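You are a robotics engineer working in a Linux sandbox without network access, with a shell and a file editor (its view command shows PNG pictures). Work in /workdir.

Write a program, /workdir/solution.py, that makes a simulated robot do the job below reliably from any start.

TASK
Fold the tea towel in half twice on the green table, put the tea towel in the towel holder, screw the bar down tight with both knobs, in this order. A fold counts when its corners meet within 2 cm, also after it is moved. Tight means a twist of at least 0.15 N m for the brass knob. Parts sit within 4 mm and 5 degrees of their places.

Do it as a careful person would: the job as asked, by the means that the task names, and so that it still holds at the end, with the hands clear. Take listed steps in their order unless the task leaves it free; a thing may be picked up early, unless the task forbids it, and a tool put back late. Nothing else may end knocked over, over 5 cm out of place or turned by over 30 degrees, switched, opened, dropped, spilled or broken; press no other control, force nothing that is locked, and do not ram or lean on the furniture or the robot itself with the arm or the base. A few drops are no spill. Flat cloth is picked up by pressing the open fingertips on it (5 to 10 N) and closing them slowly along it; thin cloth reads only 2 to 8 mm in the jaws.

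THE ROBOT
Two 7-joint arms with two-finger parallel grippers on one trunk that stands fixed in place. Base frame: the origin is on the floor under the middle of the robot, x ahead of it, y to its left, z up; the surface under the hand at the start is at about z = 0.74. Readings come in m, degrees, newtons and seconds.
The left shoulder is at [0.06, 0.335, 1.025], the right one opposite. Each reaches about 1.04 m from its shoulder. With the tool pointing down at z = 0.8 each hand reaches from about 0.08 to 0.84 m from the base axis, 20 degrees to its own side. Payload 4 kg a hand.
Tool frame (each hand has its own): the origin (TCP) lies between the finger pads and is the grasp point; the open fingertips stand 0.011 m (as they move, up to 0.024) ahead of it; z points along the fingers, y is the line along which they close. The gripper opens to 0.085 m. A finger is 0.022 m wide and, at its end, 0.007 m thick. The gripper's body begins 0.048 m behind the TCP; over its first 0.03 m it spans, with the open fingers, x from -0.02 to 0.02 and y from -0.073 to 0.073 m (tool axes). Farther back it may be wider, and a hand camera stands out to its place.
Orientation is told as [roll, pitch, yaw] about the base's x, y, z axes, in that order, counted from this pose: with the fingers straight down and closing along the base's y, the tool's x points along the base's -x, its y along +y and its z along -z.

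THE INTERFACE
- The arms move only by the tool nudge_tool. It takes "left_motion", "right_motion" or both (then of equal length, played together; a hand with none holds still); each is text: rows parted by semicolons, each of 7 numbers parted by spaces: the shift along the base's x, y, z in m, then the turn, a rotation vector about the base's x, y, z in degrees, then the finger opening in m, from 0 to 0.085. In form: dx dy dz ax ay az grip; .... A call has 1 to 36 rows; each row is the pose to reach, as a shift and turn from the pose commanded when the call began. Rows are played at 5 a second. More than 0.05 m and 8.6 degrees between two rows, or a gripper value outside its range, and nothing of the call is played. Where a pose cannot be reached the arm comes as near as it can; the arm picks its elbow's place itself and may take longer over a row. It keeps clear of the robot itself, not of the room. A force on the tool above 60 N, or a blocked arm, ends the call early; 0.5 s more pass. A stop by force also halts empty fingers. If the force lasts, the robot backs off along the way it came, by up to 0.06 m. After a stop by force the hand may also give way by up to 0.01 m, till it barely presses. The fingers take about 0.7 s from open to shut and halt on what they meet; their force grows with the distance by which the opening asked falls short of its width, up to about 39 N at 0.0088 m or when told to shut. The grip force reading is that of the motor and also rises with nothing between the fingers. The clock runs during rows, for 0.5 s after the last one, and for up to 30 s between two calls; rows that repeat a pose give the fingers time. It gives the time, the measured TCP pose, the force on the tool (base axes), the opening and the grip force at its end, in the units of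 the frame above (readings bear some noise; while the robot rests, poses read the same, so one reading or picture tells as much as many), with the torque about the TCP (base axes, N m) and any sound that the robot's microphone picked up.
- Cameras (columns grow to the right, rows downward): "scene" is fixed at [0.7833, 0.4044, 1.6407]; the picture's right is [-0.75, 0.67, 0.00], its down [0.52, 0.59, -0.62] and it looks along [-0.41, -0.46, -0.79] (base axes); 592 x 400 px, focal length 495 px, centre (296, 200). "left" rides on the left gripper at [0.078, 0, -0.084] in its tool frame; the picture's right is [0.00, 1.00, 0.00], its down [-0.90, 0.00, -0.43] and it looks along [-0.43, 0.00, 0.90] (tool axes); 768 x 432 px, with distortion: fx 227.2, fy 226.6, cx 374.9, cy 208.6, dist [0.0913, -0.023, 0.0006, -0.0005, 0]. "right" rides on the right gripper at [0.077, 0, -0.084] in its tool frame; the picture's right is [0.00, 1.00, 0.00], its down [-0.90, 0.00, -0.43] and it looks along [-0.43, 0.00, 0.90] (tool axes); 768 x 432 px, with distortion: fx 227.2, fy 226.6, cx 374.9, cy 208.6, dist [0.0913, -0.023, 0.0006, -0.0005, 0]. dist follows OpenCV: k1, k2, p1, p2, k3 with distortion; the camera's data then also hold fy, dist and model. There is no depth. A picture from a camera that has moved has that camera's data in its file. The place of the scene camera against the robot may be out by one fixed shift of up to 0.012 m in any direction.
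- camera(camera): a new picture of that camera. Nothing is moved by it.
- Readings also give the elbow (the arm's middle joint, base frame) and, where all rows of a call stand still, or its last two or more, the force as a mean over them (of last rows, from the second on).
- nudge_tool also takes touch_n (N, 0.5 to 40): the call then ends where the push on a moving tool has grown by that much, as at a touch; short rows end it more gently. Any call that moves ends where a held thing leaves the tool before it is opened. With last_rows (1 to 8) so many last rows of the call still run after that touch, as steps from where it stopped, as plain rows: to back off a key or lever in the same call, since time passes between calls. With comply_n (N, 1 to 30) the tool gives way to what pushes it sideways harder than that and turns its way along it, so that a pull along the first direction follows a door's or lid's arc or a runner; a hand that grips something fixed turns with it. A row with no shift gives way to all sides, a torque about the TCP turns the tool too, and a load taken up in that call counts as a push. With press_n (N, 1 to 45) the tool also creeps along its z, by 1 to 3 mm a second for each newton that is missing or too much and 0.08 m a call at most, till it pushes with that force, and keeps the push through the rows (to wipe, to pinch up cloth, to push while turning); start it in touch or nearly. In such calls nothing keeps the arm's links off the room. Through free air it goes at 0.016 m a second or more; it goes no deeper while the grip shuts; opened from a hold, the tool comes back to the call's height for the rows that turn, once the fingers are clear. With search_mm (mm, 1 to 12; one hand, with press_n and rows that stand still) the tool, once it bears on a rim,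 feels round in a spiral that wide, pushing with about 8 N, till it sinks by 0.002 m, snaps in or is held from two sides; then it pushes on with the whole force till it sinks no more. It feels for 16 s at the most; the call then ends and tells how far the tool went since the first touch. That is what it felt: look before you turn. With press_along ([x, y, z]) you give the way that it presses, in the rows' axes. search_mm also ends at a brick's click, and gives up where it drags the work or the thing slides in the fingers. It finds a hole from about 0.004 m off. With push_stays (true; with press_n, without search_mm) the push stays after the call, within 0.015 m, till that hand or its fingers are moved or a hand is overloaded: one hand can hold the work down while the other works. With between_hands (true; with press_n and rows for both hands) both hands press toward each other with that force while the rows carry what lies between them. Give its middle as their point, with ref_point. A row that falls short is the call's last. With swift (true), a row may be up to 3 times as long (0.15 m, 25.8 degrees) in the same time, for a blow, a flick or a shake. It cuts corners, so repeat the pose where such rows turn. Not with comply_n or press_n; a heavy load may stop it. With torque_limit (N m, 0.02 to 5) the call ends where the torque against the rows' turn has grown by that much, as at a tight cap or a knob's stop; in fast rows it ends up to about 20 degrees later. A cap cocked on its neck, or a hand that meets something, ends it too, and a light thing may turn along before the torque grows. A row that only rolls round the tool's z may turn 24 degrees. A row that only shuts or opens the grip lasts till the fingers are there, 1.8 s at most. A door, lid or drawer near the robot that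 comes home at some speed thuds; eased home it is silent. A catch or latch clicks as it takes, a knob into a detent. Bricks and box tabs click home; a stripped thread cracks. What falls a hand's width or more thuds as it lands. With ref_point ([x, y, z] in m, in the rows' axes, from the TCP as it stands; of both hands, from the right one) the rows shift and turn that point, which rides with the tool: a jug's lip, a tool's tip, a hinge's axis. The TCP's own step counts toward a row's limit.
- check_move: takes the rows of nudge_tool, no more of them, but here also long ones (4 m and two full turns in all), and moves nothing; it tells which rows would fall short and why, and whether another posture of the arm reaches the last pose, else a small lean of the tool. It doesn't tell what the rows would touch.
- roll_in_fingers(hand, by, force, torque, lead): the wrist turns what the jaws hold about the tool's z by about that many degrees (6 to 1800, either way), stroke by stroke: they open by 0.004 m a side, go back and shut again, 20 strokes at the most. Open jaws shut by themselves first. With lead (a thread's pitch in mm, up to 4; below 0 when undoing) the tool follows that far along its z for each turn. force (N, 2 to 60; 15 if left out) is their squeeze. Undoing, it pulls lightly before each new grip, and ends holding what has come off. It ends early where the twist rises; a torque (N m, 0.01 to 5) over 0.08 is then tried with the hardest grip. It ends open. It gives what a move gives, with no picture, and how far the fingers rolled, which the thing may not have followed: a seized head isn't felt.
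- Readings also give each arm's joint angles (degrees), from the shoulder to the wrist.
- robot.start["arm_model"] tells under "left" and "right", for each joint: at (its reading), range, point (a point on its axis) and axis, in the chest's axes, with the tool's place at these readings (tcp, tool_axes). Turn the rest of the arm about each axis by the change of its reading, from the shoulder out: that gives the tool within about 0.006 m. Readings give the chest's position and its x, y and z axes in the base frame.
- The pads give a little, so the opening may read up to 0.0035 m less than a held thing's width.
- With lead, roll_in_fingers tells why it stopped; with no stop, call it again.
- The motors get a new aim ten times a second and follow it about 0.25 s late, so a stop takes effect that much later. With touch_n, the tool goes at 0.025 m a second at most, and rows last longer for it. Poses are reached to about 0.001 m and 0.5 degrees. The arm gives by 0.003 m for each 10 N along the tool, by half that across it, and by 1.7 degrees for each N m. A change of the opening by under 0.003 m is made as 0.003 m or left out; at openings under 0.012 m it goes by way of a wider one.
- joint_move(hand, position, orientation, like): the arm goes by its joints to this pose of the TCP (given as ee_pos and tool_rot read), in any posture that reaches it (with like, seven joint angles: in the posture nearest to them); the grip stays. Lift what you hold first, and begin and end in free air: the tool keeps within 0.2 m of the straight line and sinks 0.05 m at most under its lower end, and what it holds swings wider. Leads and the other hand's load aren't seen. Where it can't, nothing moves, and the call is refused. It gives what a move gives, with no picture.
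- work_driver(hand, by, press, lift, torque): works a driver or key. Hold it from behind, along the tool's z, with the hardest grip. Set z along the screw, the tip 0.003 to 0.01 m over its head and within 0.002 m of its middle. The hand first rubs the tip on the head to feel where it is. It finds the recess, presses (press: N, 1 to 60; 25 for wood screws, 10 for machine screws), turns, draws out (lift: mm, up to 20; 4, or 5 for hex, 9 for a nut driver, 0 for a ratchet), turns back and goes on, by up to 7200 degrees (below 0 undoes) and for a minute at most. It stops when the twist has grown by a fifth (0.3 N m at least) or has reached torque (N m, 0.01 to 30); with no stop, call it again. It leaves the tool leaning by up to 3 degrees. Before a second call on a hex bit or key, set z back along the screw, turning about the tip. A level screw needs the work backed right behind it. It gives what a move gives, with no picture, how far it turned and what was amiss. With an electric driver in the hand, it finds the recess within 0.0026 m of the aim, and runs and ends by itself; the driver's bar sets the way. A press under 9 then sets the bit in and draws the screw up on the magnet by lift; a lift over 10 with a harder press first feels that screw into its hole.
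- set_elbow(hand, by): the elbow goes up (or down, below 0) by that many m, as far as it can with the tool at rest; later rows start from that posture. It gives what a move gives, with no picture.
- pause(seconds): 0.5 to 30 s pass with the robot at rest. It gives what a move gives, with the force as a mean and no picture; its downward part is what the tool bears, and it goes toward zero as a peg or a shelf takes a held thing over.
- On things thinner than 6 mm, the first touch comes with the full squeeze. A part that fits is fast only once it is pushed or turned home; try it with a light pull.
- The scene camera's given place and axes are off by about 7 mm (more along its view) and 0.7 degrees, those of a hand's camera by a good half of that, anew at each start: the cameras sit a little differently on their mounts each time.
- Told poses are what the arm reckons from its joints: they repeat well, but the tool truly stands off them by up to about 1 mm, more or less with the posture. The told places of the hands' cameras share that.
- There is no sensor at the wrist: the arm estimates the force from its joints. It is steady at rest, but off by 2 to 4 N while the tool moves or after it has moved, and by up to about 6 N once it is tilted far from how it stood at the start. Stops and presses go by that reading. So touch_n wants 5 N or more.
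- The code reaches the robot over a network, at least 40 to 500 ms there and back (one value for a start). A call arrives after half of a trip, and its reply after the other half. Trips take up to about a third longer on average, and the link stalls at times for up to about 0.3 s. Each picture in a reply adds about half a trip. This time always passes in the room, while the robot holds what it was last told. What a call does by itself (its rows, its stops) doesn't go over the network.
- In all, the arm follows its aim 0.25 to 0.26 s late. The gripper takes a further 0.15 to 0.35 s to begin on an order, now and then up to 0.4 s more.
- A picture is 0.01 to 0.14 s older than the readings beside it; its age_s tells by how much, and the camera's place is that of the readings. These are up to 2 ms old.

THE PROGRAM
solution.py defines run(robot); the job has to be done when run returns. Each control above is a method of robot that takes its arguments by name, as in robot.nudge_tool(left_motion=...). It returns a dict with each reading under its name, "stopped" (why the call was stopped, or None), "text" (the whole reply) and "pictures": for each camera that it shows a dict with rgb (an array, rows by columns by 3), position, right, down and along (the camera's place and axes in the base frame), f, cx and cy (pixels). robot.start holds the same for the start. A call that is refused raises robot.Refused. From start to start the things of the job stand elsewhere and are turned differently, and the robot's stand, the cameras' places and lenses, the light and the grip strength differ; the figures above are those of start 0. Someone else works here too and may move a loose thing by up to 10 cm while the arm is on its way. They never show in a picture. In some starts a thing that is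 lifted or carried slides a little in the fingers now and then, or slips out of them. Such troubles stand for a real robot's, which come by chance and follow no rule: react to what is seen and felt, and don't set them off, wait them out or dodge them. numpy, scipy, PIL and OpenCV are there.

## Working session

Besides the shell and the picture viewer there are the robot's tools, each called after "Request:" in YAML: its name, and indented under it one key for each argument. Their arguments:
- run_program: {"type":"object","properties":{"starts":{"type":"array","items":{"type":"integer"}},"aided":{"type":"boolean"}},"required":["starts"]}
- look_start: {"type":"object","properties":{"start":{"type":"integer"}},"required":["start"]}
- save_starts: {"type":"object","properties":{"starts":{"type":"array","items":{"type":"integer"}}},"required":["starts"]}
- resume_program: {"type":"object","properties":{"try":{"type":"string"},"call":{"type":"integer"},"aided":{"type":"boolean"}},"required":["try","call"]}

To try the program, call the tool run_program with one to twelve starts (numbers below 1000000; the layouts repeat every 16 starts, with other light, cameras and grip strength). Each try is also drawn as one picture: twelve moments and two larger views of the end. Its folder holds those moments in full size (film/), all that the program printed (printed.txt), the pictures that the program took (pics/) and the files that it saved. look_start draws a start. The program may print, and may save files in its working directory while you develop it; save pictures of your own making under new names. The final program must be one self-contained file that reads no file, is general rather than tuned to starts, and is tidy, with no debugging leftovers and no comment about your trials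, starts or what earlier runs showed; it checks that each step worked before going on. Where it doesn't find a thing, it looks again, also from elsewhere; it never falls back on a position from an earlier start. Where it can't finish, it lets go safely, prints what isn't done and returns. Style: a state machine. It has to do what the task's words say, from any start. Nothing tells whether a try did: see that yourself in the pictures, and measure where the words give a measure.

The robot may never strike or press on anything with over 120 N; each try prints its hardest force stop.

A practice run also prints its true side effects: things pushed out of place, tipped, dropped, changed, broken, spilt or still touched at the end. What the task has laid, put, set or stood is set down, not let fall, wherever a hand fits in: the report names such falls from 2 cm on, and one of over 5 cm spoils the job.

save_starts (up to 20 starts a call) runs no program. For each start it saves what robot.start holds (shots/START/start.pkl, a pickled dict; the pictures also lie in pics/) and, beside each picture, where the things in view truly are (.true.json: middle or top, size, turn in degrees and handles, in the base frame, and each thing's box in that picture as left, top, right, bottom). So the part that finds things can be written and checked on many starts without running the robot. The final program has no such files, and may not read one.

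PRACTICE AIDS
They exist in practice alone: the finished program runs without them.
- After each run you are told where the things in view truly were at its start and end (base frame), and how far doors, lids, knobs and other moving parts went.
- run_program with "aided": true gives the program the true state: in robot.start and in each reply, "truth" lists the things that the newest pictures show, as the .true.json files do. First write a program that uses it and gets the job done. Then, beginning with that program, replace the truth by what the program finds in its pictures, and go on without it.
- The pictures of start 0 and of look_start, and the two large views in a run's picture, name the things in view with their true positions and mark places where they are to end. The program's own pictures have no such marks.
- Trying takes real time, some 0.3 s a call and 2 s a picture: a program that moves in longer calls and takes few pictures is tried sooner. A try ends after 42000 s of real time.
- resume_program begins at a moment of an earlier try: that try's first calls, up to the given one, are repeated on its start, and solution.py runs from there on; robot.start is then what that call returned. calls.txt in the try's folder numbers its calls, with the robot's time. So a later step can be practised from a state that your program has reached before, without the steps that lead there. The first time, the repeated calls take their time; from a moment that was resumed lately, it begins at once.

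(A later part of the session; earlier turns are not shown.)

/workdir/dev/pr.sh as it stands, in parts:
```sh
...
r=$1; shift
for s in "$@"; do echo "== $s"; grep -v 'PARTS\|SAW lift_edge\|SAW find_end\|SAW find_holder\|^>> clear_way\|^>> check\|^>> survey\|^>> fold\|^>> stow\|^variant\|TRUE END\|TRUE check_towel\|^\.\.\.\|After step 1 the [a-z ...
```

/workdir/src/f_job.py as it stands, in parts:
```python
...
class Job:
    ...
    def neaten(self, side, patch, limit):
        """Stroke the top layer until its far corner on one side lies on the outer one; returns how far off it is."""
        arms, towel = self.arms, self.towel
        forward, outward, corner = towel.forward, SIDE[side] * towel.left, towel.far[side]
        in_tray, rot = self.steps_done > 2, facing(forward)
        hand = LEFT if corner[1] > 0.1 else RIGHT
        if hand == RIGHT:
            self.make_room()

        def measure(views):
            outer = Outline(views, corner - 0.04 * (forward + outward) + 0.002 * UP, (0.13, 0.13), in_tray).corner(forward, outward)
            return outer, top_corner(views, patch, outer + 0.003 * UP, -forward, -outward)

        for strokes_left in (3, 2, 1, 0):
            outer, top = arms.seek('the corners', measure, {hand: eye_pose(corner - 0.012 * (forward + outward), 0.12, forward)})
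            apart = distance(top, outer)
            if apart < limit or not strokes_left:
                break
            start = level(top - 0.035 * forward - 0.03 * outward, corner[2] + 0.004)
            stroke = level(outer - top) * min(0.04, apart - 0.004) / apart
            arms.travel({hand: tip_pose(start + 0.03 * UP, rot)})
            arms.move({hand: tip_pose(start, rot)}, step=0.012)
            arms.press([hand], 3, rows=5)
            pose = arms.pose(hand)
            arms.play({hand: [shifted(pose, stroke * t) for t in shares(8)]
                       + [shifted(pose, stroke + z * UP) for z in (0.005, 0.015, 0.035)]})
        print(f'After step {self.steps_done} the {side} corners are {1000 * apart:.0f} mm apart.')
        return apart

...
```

Request:
run_program:
  starts: [0,1,2,3,4,5,6,7,8,9,10,11]
  aided: true

```text
start 0: the program ran to its end; ended at 523 s after 259 calls; force stops 0; side effects: towel holder is still touched; towel knob0 is still touched; picture: runs/023_start0/film.png
truly, at the start (base frame, m): tea towel middle [0.585, 0.08, 0.741], its own corners [[0.802, -0.074, 0.741], [0.804, 0.237, 0.741], [0.366, 0.238, 0.741], [0.367, -0.077, 0.742]], 99% lying open; green table top [0.675, 0.29, 0.74], turned 90.0 degrees; towel holder top [0.515, -0.265, 0.748], turned -180.0 degrees; holder bar middle [0.5, -0.097, 0.748], turned -179.0 degrees; brass knob middle [0.718, -0.122, 0.749], turned 95.0 degrees; brass knob middle [0.749, -0.182, 0.749], turned 97.0 degrees; towel holder middle [0.515, -0.265, 0.772], turned -180.0 degrees
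truly, at the end (base frame, m): tea towel middle [0.51, -0.256, 0.752], its own corners [[0.599, -0.178, 0.762], [0.596, -0.166, 0.749], [0.598, -0.165, 0.75], [0.599, -0.164, 0.756]], 26% lying open; towel holder top [0.515, -0.265, 0.748], turned -180.0 degrees; holder bar middle [0.515, -0.265, 0.786], turned 180.0 degrees; brass knob middle [0.373, -0.265, 0.809], turned 10.0 degrees; brass knob middle [0.749, -0.182, 0.749], turned 97.0 degrees; towel holder middle [0.515, -0.265, 0.772], turned -180.0 degrees

start 1: the program ran to its end; ended at 615 s after 286 calls; force stops 0; side effects: towel holder is still touched; towel knob1 is still touched; picture: runs/023_start1/film.png
truly, at the start (base frame, m): tea towel middle [0.585, 0.08, 0.741], its own corners [[0.802, -0.074, 0.741], [0.804, 0.237, 0.741], [0.366, 0.238, 0.741], [0.367, -0.077, 0.742]], 99% lying open; green table top [0.675, 0.29, 0.74], turned 90.0 degrees; towel holder top [0.515, -0.265, 0.748], turned -180.0 degrees; holder bar middle [0.517, -0.117, 0.748], turned 177.0 degrees; brass knob middle [0.743, -0.156, 0.749], turned 117.0 degrees; brass knob middle [0.714, -0.248, 0.749], turned 73.0 degrees; towel holder middle [0.515, -0.265, 0.772], turned -180.0 degrees
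truly, at the end (base frame, m): tea towel middle [0.513, -0.251, 0.752], its own corners [[0.611, -0.176, 0.755], [0.606, -0.169, 0.749], [0.607, -0.168, 0.75], [0.61, -0.167, 0.754]], 26% lying open; green table top [0.675, 0.29, 0.74], turned 90.0 degrees; towel holder top [0.515, -0.265, 0.748], turned 180.0 degrees; holder bar middle [0.514, -0.263, 0.786], turned 180.0 degrees; brass knob middle [0.743, -0.156, 0.749], turned 117.0 degrees; brass knob middle [0.373, -0.264, 0.809], turned -34.0 degrees; towel holder middle [0.515, -0.265, 0.772], turned 180.0 degrees; filter leaflet middle [0.648, -0.15, 0.533], turned -90.0 degrees

start 2: the program ran to its end; ended at 510 s after 281 calls; force stops 0; side effects: towel holder is still touched; towel knob1 is still touched; picture: runs/023_start2/film.png
truly, at the start (base frame, m): tea towel middle [0.585, 0.08, 0.741], its own corners [[0.802, -0.074, 0.741], [0.804, 0.237, 0.741], [0.366, 0.238, 0.741], [0.367, -0.077, 0.742]], 99% lying open; green table top [0.675, 0.29, 0.74], turned 90.0 degrees; towel holder top [0.515, -0.265, 0.748], turned -180.0 degrees; holder bar middle [0.543, -0.095, 0.748], turned -180.0 degrees; brass knob middle [0.77, -0.172, 0.749], turned 67.0 degrees; brass knob middle [0.745, -0.125, 0.749], turned 75.0 degrees; towel holder middle [0.515, -0.265, 0.772], turned -180.0 degrees
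truly, at the end (base frame, m): tea towel middle [0.509, -0.259, 0.752], its own corners [[0.595, -0.174, 0.755], [0.587, -0.165, 0.749], [0.588, -0.165, 0.75], [0.595, -0.165, 0.753]], 26% lying open; towel holder top [0.515, -0.265, 0.748], turned 180.0 degrees; holder bar middle [0.515, -0.265, 0.786], turned -180.0 degrees; brass knob middle [0.77, -0.172, 0.749], turned 67.0 degrees; brass knob middle [0.373, -0.265, 0.809], turned 0.0 degrees; towel holder middle [0.515, -0.265, 0.772], turned 180.0 degrees

start 3: the program ran to its end; ended at 543 s after 299 calls; force stops 0; side effects: towel holder is still touched; towel knob0 is still touched; picture: runs/023_start3/film.png
truly, at the start (base frame, m): tea towel middle [0.585, 0.08, 0.741], its own corners [[0.802, -0.074, 0.741], [0.804, 0.237, 0.741], [0.366, 0.238, 0.741], [0.367, -0.077, 0.742]], 99% lying open; green table top [0.675, 0.29, 0.74], turned 90.0 degrees; towel holder top [0.515, -0.265, 0.748], turned -180.0 degrees; holder bar middle [0.512, -0.113, 0.748], turned 174.0 degrees; brass knob middle [0.746, -0.096, 0.749], turned 69.0 degrees; brass knob middle [0.712, -0.143, 0.749], turned 83.0 degrees; towel holder middle [0.515, -0.265, 0.772], turned -180.0 degrees; yellow t-shirt middle [0.601, 0.53, 0.742], its own corners (two of the hem, then the upper outer ends) [[0.369, 0.364, 0.742], [0.369, 0.697, 0.742], [0.716, 0.783, 0.743], [0.716, 0.278, 0.743]], the middle of its top edge [0.804, 0.53, 0.742], 100% lying open
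truly, at the end (base frame, m): tea towel middle [0.515, -0.253, 0.751], its own corners [[0.62, -0.183, 0.756], [0.614, -0.177, 0.749], [0.616, -0.175, 0.75], [0.62, -0.174, 0.756]], 26% lying open; towel holder top [0.515, -0.265, 0.748], turned -180.0 degrees; holder bar middle [0.515, -0.265, 0.786], turned 180.0 degrees; brass knob middle [0.373, -0.265, 0.809], turned -20.0 degrees; brass knob middle [0.626, -0.077, 0.751], turned 92.0 degrees; towel holder middle [0.515, -0.265, 0.772], turned -180.0 degrees

start 4: the program ran to its end; ended at 502 s after 248 calls; force stops 0; side effects: towel holder is still touched; towel knob1 is still touched; picture: runs/023_start4/film.png
truly, at the start (base frame, m): tea towel middle [0.585, 0.08, 0.741], its own corners [[0.802, -0.074, 0.741], [0.804, 0.237, 0.741], [0.366, 0.238, 0.741], [0.367, -0.077, 0.742]], 99% lying open; green table top [0.675, 0.29, 0.74], turned 90.0 degrees; towel holder top [0.515, -0.265, 0.748], turned -180.0 degrees; holder bar middle [0.514, -0.119, 0.748], turned -178.0 degrees; brass knob middle [0.726, -0.111, 0.749], turned 80.0 degrees; brass knob middle [0.754, -0.249, 0.749], turned 66.0 degrees; towel holder middle [0.515, -0.265, 0.772], turned -180.0 degrees
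truly, at the end (base frame, m): tea towel middle [0.514, -0.25, 0.751], its own corners [[0.621, -0.182, 0.754], [0.614, -0.174, 0.749], [0.616, -0.173, 0.75], [0.622, -0.174, 0.753]], 26% lying open; green table top [0.675, 0.29, 0.74], turned 90.0 degrees; towel holder top [0.515, -0.264, 0.748], turned 180.0 degrees; holder bar middle [0.515, -0.264, 0.786], turned -180.0 degrees; brass knob middle [0.621, -0.079, 0.751], turned 91.0 degrees; brass knob middle [0.373, -0.264, 0.809], turned -19.0 degrees; towel holder middle [0.515, -0.264, 0.772], turned 180.0 degrees; filter leaflet middle [0.648, -0.15, 0.533], turned -90.0 degrees

start 5: the program ran to its end; ended at 636 s after 328 calls; force stops 0; side effects: towel holder is still touched; towel knob0 is still touched; picture: runs/023_start5/film.png
truly, at the start (base frame, m): tea towel middle [0.585, 0.08, 0.741], its own corners [[0.802, -0.074, 0.741], [0.804, 0.237, 0.741], [0.366, 0.238, 0.741], [0.367, -0.077, 0.742]], 99% lying open; green table top [0.675, 0.29, 0.74], turned 90.0 degrees; towel holder top [0.515, -0.265, 0.748], turned -180.0 degrees; holder bar middle [0.515, -0.109, 0.748], turned -176.0 degrees; brass knob middle [0.759, -0.148, 0.749], turned 118.0 degrees; brass knob middle [0.72, -0.228, 0.749], turned 94.0 degrees; towel holder middle [0.515, -0.265, 0.772], turned -180.0 degrees
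truly, at the end (base frame, m): tea towel middle [0.511, -0.253, 0.752], its own corners [[0.61, -0.176, 0.754], [0.6, -0.168, 0.749], [0.603, -0.169, 0.75], [0.609, -0.169, 0.753]], 25% lying open; green table top [0.675, 0.29, 0.74], turned 90.0 degrees; towel holder top [0.515, -0.265, 0.748], turned -180.0 degrees; holder bar middle [0.515, -0.264, 0.786], turned -180.0 degrees; brass knob middle [0.373, -0.265, 0.809], turned 18.0 degrees; brass knob middle [0.624, -0.076, 0.751], turned -92.0 degrees; towel holder middle [0.515, -0.265, 0.772], turned -180.0 degrees

start 6: the program ran to its end; ended at 587 s after 279 calls; force stops 0; side effects: towel holder is still touched; towel bar is still touched; towel knob0 is still touched; picture: runs/023_start6/film.png
truly, at the start (base frame, m): tea towel middle [0.585, 0.08, 0.741], its own corners [[0.802, -0.075, 0.741], [0.804, 0.236, 0.741], [0.366, 0.237, 0.741], [0.367, -0.077, 0.742]], 99% lying open; green table top [0.675, 0.29, 0.74], turned 90.0 degrees; towel holder top [0.515, -0.265, 0.748], turned -180.0 degrees; holder bar middle [0.595, -0.1, 0.748], turned 180.0 degrees; brass knob middle [0.758, -0.15, 0.749], turned 63.0 degrees; brass knob middle [0.765, -0.226, 0.749], turned 62.0 degrees; towel holder middle [0.515, -0.265, 0.772], turned -180.0 degrees
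truly, at the end (base frame, m): tea towel middle [0.51, -0.266, 0.751], its own corners [[0.595, -0.179, 0.756], [0.595, -0.172, 0.749], [0.596, -0.169, 0.75], [0.598, -0.169, 0.755]], 27% lying open; green table top [0.675, 0.29, 0.74], turned 90.0 degrees; towel holder top [0.516, -0.268, 0.748], turned -180.0 degrees; holder bar middle [0.515, -0.269, 0.786], turned -179.0 degrees; brass knob middle [0.371, -0.258, 0.809], turned -14.0 degrees; brass knob middle [0.765, -0.226, 0.749], turned 62.0 degrees; towel holder middle [0.516, -0.268, 0.772], turned -180.0 degrees; filter leaflet middle [0.648, -0.15, 0.533], turned -90.0 degrees

start 7: the program ran to its end; ended at 541 s after 272 calls; force stops 0; side effects: towel holder is still touched; towel knob0 is still touched; picture: runs/023_start7/film.png
truly, at the start (base frame, m): tea towel middle [0.585, 0.08, 0.741], its own corners [[0.802, -0.074, 0.741], [0.804, 0.237, 0.741], [0.366, 0.238, 0.741], [0.367, -0.077, 0.742]], 99% lying open; green table top [0.675, 0.29, 0.74], turned 90.0 degrees; towel holder top [0.515, -0.265, 0.748], turned -180.0 degrees; holder bar middle [0.5, -0.105, 0.748], turned -176.0 degrees; brass knob middle [0.695, -0.098, 0.749], turned 69.0 degrees; brass knob middle [0.712, -0.163, 0.749], turned 119.0 degrees; towel holder middle [0.515, -0.265, 0.772], turned -180.0 degrees
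truly, at the end (base frame, m): tea towel middle [0.514, -0.256, 0.752], its own corners [[0.612, -0.184, 0.76], [0.604, -0.172, 0.749], [0.606, -0.171, 0.75], [0.608, -0.178, 0.763]], 26% lying open; green table top [0.675, 0.29, 0.74], turned 90.0 degrees; towel holder top [0.515, -0.265, 0.748], turned -180.0 degrees; holder bar middle [0.515, -0.266, 0.786], turned -180.0 degrees; brass knob middle [0.373, -0.266, 0.809], turned -19.0 degrees; brass knob middle [0.712, -0.163, 0.749], turned 119.0 degrees; towel holder middle [0.515, -0.265, 0.772], turned -180.0 degrees

start 8: the program ran to its end; ended at 550 s after 241 calls; force stops 0; side effects: towel holder is still touched; towel knob1 is still touched; picture: runs/023_start8/film.png
truly, at the start (base frame, m): tea towel middle [0.585, 0.08, 0.741], its own corners [[0.802, -0.074, 0.741], [0.804, 0.237, 0.741], [0.366, 0.238, 0.741], [0.367, -0.077, 0.742]], 99% lying open; green table top [0.675, 0.29, 0.74], turned 90.0 degrees; towel holder top [0.515, -0.265, 0.748], turned -180.0 degrees; holder bar middle [0.523, -0.123, 0.748], turned -177.0 degrees; brass knob middle [0.709, -0.113, 0.749], turned 72.0 degrees; brass knob middle [0.7, -0.247, 0.749], turned 90.0 degrees; towel holder middle [0.515, -0.265, 0.772], turned -180.0 degrees
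truly, at the end (base frame, m): tea towel middle [0.512, -0.25, 0.752], its own corners [[0.604, -0.176, 0.761], [0.604, -0.169, 0.749], [0.602, -0.163, 0.75], [0.603, -0.163, 0.761]], 26% lying open; towel holder top [0.515, -0.265, 0.748], turned -180.0 degrees; holder bar middle [0.516, -0.264, 0.786], turned -180.0 degrees; brass knob middle [0.709, -0.113, 0.749], turned 72.0 degrees; brass knob middle [0.373, -0.265, 0.809], turned 0.0 degrees; towel holder middle [0.515, -0.265, 0.772], turned -180.0 degrees

start 9: the program ran to its end; ended at 440 s after 250 calls; force stops 0; side effects: towel holder is still touched; towel knob0 is still touched; picture: runs/023_start9/film.png
truly, at the start (base frame, m): tea towel middle [0.585, 0.08, 0.741], its own corners [[0.802, -0.074, 0.741], [0.804, 0.237, 0.741], [0.366, 0.238, 0.741], [0.367, -0.077, 0.742]], 99% lying open; green table top [0.675, 0.29, 0.74], turned 90.0 degrees; towel holder top [0.515, -0.265, 0.748], turned -180.0 degrees; holder bar middle [0.51, -0.115, 0.748], turned 176.0 degrees; brass knob middle [0.697, -0.125, 0.749], turned 91.0 degrees; brass knob middle [0.704, -0.26, 0.749], turned 120.0 degrees; towel holder middle [0.515, -0.265, 0.772], turned -180.0 degrees
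truly, at the end (base frame, m): tea towel middle [0.518, -0.257, 0.751], its own corners [[0.61, -0.174, 0.755], [0.612, -0.172, 0.749], [0.611, -0.169, 0.75], [0.607, -0.163, 0.754]], 27% lying open; green table top [0.675, 0.29, 0.74], turned 90.0 degrees; towel holder top [0.515, -0.265, 0.748], turned 180.0 degrees; holder bar middle [0.515, -0.264, 0.786], turned 180.0 degrees; brass knob middle [0.373, -0.264, 0.809], turned 1.0 degrees; brass knob middle [0.704, -0.26, 0.749], turned 120.0 degrees; towel holder middle [0.515, -0.265, 0.772], turned 180.0 degrees

start 10: the program ran to its end; ended at 518 s after 275 calls; force stops 0; side effects: towel holder is still touched; towel knob1 is still touched; picture: runs/023_start10/film.png
truly, at the start (base frame, m): tea towel middle [0.585, 0.08, 0.741], its own corners [[0.802, -0.074, 0.741], [0.804, 0.237, 0.741], [0.366, 0.238, 0.741], [0.367, -0.077, 0.742]], 99% lying open; green table top [0.675, 0.29, 0.74], turned 90.0 degrees; towel holder top [0.515, -0.265, 0.748], turned -180.0 degrees; holder bar middle [0.52, -0.095, 0.748], turned 179.0 degrees; brass knob middle [0.736, -0.152, 0.749], turned 123.0 degrees; brass knob middle [0.731, -0.215, 0.749], turned 84.0 degrees; towel holder middle [0.515, -0.265, 0.772], turned -180.0 degrees
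truly, at the end (base frame, m): tea towel middle [0.515, -0.259, 0.753], its own corners [[0.601, -0.178, 0.764], [0.6, -0.167, 0.749], [0.601, -0.166, 0.751], [0.603, -0.166, 0.756]], 26% lying open; green table top [0.675, 0.29, 0.74], turned 90.0 degrees; towel holder top [0.515, -0.265, 0.748], turned 180.0 degrees; holder bar middle [0.515, -0.266, 0.786], turned 180.0 degrees; brass knob middle [0.736, -0.152, 0.749], turned 123.0 degrees; brass knob middle [0.373, -0.265, 0.809], turned -8.0 degrees; towel holder middle [0.515, -0.265, 0.772], turned 180.0 degrees

start 11: the program ran to its end; ended at 447 s after 241 calls; force stops 0; side effects: towel holder is still touched; towel knob0 is still touched; picture: runs/023_start11/film.png
truly, at the start (base frame, m): tea towel middle [0.585, 0.08, 0.741], its own corners [[0.802, -0.075, 0.741], [0.804, 0.236, 0.741], [0.366, 0.237, 0.741], [0.367, -0.077, 0.742]], 99% lying open; green table top [0.675, 0.29, 0.74], turned 90.0 degrees; towel holder top [0.515, -0.265, 0.748], turned -180.0 degrees; holder bar middle [0.497, -0.12, 0.748], turned 176.0 degrees; brass knob middle [0.702, -0.129, 0.749], turned 77.0 degrees; brass knob middle [0.727, -0.228, 0.749], turned 67.0 degrees; towel holder middle [0.515, -0.265, 0.772], turned -180.0 degrees
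truly, at the end (base frame, m): tea towel middle [0.515, -0.251, 0.752], its own corners [[0.615, -0.181, 0.756], [0.611, -0.172, 0.749], [0.614, -0.171, 0.75], [0.611, -0.172, 0.758]], 27% lying open; towel holder top [0.515, -0.265, 0.748], turned 180.0 degrees; holder bar middle [0.514, -0.265, 0.786], turned 180.0 degrees; brass knob middle [0.373, -0.265, 0.809], turned -18.0 degrees; brass knob middle [0.727, -0.228, 0.749], turned 67.0 degrees; towel holder middle [0.515, -0.265, 0.772], turned 180.0 degrees
```

```bash
cd /workdir; for s in 0 1 2 3 4 5 6 7 8 9 10 11; do echo "== $s"; grep -v 'PARTS\|SAW lift_edge\|SAW find_end\|SAW find_holder\|^>> \|TRUE END\|TRUE check_towel\|^\.\.\.\|After step 1 the [a-z]* corners are . mm\|SAW find_bar\|^ \[\|^       \[\|SAW take_bar\|bar_is_on\|find_loose\|TRUE fold_once\|sank and bears\|SAW take_knob' runs/023_start$s/printed.txt | sed 's/np.float64//g; s/, /,/g; s/^ *//; s/After step/A/; s/the left corners are//; s/mm apart.//; s/the right tool went since the first touch://' | grep -v "PINCH {'left': (\[0.36" | sed "s/(\[0\.[0-9]*,-\?0\.[0-9]*\],/(/g; s/\(\.[0-9]\{4\}\)[0-9]*/\1/g" | cut -c1-135 | paste -sd'|' ; done
```

```text
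== 0
variant 0 0.046|PINCH {'left': (6.1),'right': (3.2)}|SAW left_behind -0.0080|TRUE fold_twice c1 [0.635,0.159,0.741] rel [[1,1,2],[1,4,8],[-12,-8,14]] max 20 top 0.774|A 2  16 |PINCH {'right': (6.1)}|TRUE stow c1 [0.596,-0.166,0.749] rel [[1,0,2],[3,2,8],[2,-12,14]] max 19 top 0.771|A 3  11 |TRUE check_stowed c1 [0.596,-0.166,0.749] rel [[1,0,2],[3,2,8],[2,-12,14]] max 19 top 0.771|SAW feel_top 0.7555|SAW bar_in_hand {'slide': (-0.0),'drop': (-0.0),'rise': (0.0)}|SAW feel_top 0.7939|LIE ('upright',None) [([0.718,-0.122,0.749],0,95.0)]|END t=522 real=3162
== 1
variant 1 0.05|PINCH {'left': (7.2),'right': (6.8)}|SAW left_behind -0.0060|TRUE fold_twice c1 [0.623,0.166,0.741] rel [[0,1,2],[4,2,7],[1,-7,7]] max 10 top 0.763|A 2  11 |PINCH {'right': (8.0)}|TRUE stow c1 [0.606,-0.169,0.749] rel [[1,1,2],[4,2,6],[3,-13,6]] max 15 top 0.775|A 3  8 |TRUE check_stowed c1 [0.606,-0.169,0.749] rel [[1,1,2],[4,2,6],[3,-6,7]] max 10 top 0.773|SAW bar_in_hand {'slide': (0.0013),'drop': (0.0),'rise': (-0.0)}|NOTE 173  [0.0008,0.0005,-0.0132]|SAW feel_top 0.7932|LIE ('upright',None) [([0.714,-0.248,0.749],0,73.0)]|LIE ('upright',None) [([0.631,-0.071,0.752],60,84.0)]|set_knob: the knob has moved|LIE ('upright',None) [([0.701,-0.096,0.749],0,56.0)]|END t=615 real=3303
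== 2
variant 2 0.054|PINCH {'left': (7.6),'right': (7.2)}|SAW left_behind -0.0050|TRUE fold_twice c1 [0.617,0.178,0.741] rel [[1,0,2],[8,-1,5],[4,-9,6]] max 12 top 0.758|A 2  11 |PINCH {'right': (10.0)}|TRUE stow c1 [0.587,-0.165,0.749] rel [[0,0,2],[7,0,5],[1,-19,6]] max 20 top 0.784|A 3  8 |TRUE check_stowed c1 [0.587,-0.165,0.749] rel [[0,0,2],[7,0,4],[6,-7,6]] max 11 top 0.779|NOTE 170 stopped in row 3 (right hand): the held thing left the tool; the commanded pose is now the measured one|lay_bar: stopped in row 3 (right hand): the held thing left the tool; the commanded pose is now the measured one|NOTE 199 stopped in row 3 (right hand): the held thing left the tool; the commanded pose is now the measured one|lay_bar: stopped in row 3 (right hand): the held thing left the tool; the commanded pose is now the measured one|SAW bar_in_hand {'slide': (0.0),'drop': (-0.0),'rise': (0.0)}|SAW feel_top 0.7940|LIE ('upright',None) [([0.745,-0.125,0.749],0,75.0)]|END t=510 real=2817
== 3
variant 3 0.05|PINCH {'left': (7.6),'right': (6.3)}|SAW left_behind 0.0010|TRUE fold_twice c1 [0.646,0.148,0.741] rel [[0,2,2],[6,9,7],[2,2,7]] max 13 top 0.762|A 2  10 |PINCH {'right': (5.9)}|TRUE stow c1 [0.614,-0.177,0.749] rel [[1,2,2],[6,3,7],[6,-5,7]] max 10 top 0.767|A 3  8 |TRUE check_stowed c1 [0.614,-0.177,0.749] rel [[1,2,2],[6,3,7],[6,-5,7]] max 10 top 0.767|SAW bar_in_hand {'slide': (-0.0),'drop': (-0.0),'rise': (-0.0)}|SAW feel_top 0.7939|LIE ('upright',None) [([0.712,-0.143,0.749],0,83.0)]|NOTE 210 stopped (right hand): the held thing left the tool; the commanded pose is now the measured one|set_knob: the knob did not go onto the stud|LIE ('upside down',None) [([0.741,-0.198,0.749],180,54.0)]|LIE ('upright',None) [([0.746,-0.096,0.749],0,69.0)]|NOTE 299  [0.0003,-0.0019,-0.005]|END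 t=543 real=2791
== 4
variant 4 0.046|NOTE 27 stopped in row 22 (left hand): the held thing left the tool; the commanded pose is now the measured one|PINCH {'left': (8.0),'right': (6.5)}|SAW left_behind 3.5989e-05|TRUE fold_twice c1 [0.628,0.161,0.741] rel [[2,1,2],[8,4,5],[4,-6,16]] max 18 top 0.763|A 2  9 |PINCH {'right': (8.0)}|TRUE stow c1 [0.614,-0.174,0.749] rel [[2,0,2],[8,-1,4],[8,-11,5]] max 14 top 0.765|A 3  8 |TRUE check_stowed c1 [0.614,-0.174,0.749] rel [[2,0,2],[8,0,4],[7,-7,5]] max 11 top 0.766|SAW bar_in_hand {'slide': (0.0),'drop': (-0.0),'rise': (-0.0)}|SAW feel_top 0.7941|LIE ('upright',None) [([0.726,-0.111,0.749],0,80.0)]|LIE ('upright',None) [([0.754,-0.249,0.749],0,66.0)]|END t=502 real=2931
== 5
variant 5 0.05|PINCH {'left': (8.4),'right': (6.8)}|SAW left_behind 0.0029|TRUE fold_twice c1 [0.627,0.168,0.741] rel [[2,-2,1],[8,0,4],[4,-9,5]] max 11 top 0.761|A 2  11 |PINCH {'right': (9.6)}|TRUE stow c1 [0.6,-0.168,0.749] rel [[2,-1,1],[8,-1,5],[9,-12,5]] max 16 top 0.774|A 3  9 |TRUE check_stowed c1 [0.6,-0.168,0.749] rel [[2,-1,1],[8,-1,4],[8,-8,6]] max 13 top 0.775|SAW bar_in_hand {'slide': (-0.0),'drop': (-0.0),'rise': (0.0)}|NOTE 192  [0.0006,0.0001,-0.0067]|NOTE 194  [-0.0009,0.0028,-0.007]|SAW feel_top 0.7942|LIE ('upright',None) [([0.72,-0.228,0.749],0,94.0)]|NOTE 238 stopped in row 3 (right hand): the held thing left the tool; the commanded pose is now the measured one|set_knob: stopped in row 3 (right hand): the held thing left the tool; the commanded pose is now the measured one|LIE ('upside down',None) [([0.745,-0.199,0.749],180,176.0)]|LIE ('upright',None) [([0.759,-0.148,0.749],0,118.0)]|END t=636 real=3268
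== 6
variant 6 0.054|NOTE 36 stopped in row 22 (left hand): the held thing left the tool; the commanded pose is now the measured one|PINCH {'left': (7.2),'right': (7.2)}|SAW left_behind -0.0060|TRUE fold_twice c1 [0.618,0.17,0.741] rel [[1,2,2],[6,1,7],[-1,-7,7]] max 11 top 0.757|A 2  11 |PINCH {'right': (4.1)}|TRUE stow c1 [0.594,-0.169,0.749] rel [[2,0,2],[3,0,7],[-9,-32,6]] max 34 top 0.773|A 3  9 |TRUE check_stowed c1 [0.594,-0.169,0.749] rel [[2,2,2],[4,2,6],[1,-6,8]] max 10 top 0.77|SAW bar_in_hand {'slide': (0.0),'drop': (-0.0),'rise': (0.0)}|NOTE 194  [0.0002,-0.002,-0.0078]|SAW feel_top 0.7939|LIE ('upright',None) [([0.758,-0.15,0.749],0,63.0)]|LIE ('upright',None) [([0.63,-0.081,0.752],60,73.0)]|NOTE 279  [-0.0002,0.011,-0.0133]|END t=587 real=3158
== 7
variant 7 0.05|PINCH {'left': (2.5),'right': (7.1)}|SAW left_behind 0.0310|TRUE fold_twice c1 [0.624,0.256,0.741] rel [[1,1,2],[2,-309,0],[-1,-315,0]] max 316 top 0.75|fold_twice: the lower layer did not come along|PINCH {'left': (5.9),'right': (7.7)}|SAW left_behind -0.0018|TRUE fold_twice c1 [0.632,0.157,0.741] rel [[1,2,2],[0,-4,15],[0,-8,13]] max 16 top 0.758|A 2  11 |PINCH {'right': (4.7)}|TRUE stow c1 [0.603,-0.172,0.749] rel [[3,1,2],[4,-5,14],[8,-11,11]] max 17 top 0.766|A 3  11 |TRUE check_stowed c1 [0.603,-0.172,0.749] rel [[3,1,2],[4,-5,14],[8,-11,11]] max 17 top 0.766|SAW bar_in_hand {'slide': (0.0),'drop': (0.0),'rise': (0.0)}|NOTE 223  [-0.0009,-0.0031,-0.0131]|SAW feel_top 0.7939|LIE ('upright',None) [([0.695,-0.098,0.749],0,69.0)]|NOTE 272  [0.0022,0.0,-0.0052]|END t=541 real=3142
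== 8
variant 8 0.046|PINCH {'left': (6.3),'right': (5.9)}|SAW left_behind -0.0078|TRUE fold_twice c1 [0.638,0.157,0.741] rel [[0,2,2],[5,6,7],[-1,-1,7]] max 10 top 0.761|A 2  11 |PINCH {'right': (7.6)}|TRUE stow c1 [0.603,-0.168,0.749] rel [[0,2,2],[3,4,7],[-2,-17,5]] max 22 top 0.778|A 3  10 |TRUE check_stowed c1 [0.603,-0.168,0.749] rel [[-2,5,1],[0,5,12],[0,-6,14]] max 17 top 0.776|NOTE 158 stopped in row 3 (right hand): the held thing left the tool; the commanded pose is now the measured one|lay_bar: stopped in row 3 (right hand): the held thing left the tool; the commanded pose is now the measured one|SAW bar_in_hand {'slide': (0.0),'drop': (0.0),'rise': (-0.0)}|SAW feel_top 0.7943|LIE ('upright',None) [([0.7,-0.247,0.749],0,90.0)]|NOTE 241  [-0.0004,-0.0023,-0.0054]|END t=550 real=2986
== 9
variant 9 0.05|PINCH {'left': (8.3),'right': (7.3)}|SAW left_behind -0.0059|TRUE fold_twice c1 [0.622,0.173,0.741] rel [[1,0,2],[3,3,5],[1,-6,6]] max 9 top 0.759|A 2  10 |PINCH {'right': (3.9)}|TRUE stow c1 [0.611,-0.172,0.749] rel [[0,0,2],[0,1,6],[4,-28,5]] max 29 top 0.781|A 3  11 |TRUE check_stowed c1 [0.611,-0.172,0.749] rel [[0,1,2],[-4,9,6],[-2,2,7]] max 12 top 0.772|SAW feel_top 0.7558|SAW bar_in_hand {'slide': (-0.0),'drop': (0.0054),'rise': (0.0)}|SAW feel_top 0.7940|LIE ('upright',None) [([0.697,-0.125,0.749],0,91.0)]|END t=440 real=2653
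== 10
variant 10 0.054|PINCH {'left': (8.3),'right': (5.9)}|SAW left_behind -0.0050|TRUE fold_twice c1 [0.617,0.175,0.741] rel [[2,0,2],[4,0,7],[3,-11,15]] max 19 top 0.759|A 2  12 |clear_way: the knob cannot be found|A 2  12 |PINCH {'right': (7.9)}|TRUE stow c1 [0.599,-0.167,0.749] rel [[1,0,2],[3,0,7],[-11,-26,9]] max 30 top 0.785|A 3  11 |TRUE check_stowed c1 [0.599,-0.167,0.749] rel [[1,0,2],[3,1,7],[1,-10,15]] max 18 top 0.782|SAW bar_in_hand {'slide': (0.0),'drop': (-0.0),'rise': (0.0)}|SAW feel_top 0.7946|LIE ('upright',None) [([0.731,-0.215,0.749],0,84.0)]|NOTE 275  [0.0016,0.0012,-0.0053]|END t=518 real=3101
== 11
variant 11 0.05|PINCH {'left': (2.4),'right': (6.1)}|SAW left_behind 0.0307|TRUE fold_twice c1 [0.621,0.253,0.741] rel [[2,1,2],[0,-313,7],[-4,-314,0]] max 315 top 0.75|fold_twice: the lower layer did not come along|PINCH {'left': (8.3),'right': (7.2)}|SAW left_behind -0.0080|TRUE fold_twice c1 [0.625,0.155,0.741] rel [[2,0,2],[-1,1,8],[-1,-6,8]] max 10 top 0.757|A 2  9 |PINCH {'right': (8.3)}|TRUE stow c1 [0.611,-0.171,0.749] rel [[2,0,2],[-1,-1,8],[2,-10,7]] max 12 top 0.77|A 3  9 |TRUE check_stowed c1 [0.611,-0.171,0.749] rel [[2,0,2],[-1,-1,8],[2,-10,7]] max 12 top 0.77|SAW bar_in_hand {'slide': (0.0),'drop': (0.0),'rise': (-0.0)}|NOTE 192  [-0.0013,-0.0015,-0.0069]|SAW feel_top 0.7933|LIE ('upright',None) [([0.702,-0.129,0.749],0,77.0)]|NOTE 241  [0.002,-0.0014,-0.0051]|END t=447 real=2859
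```

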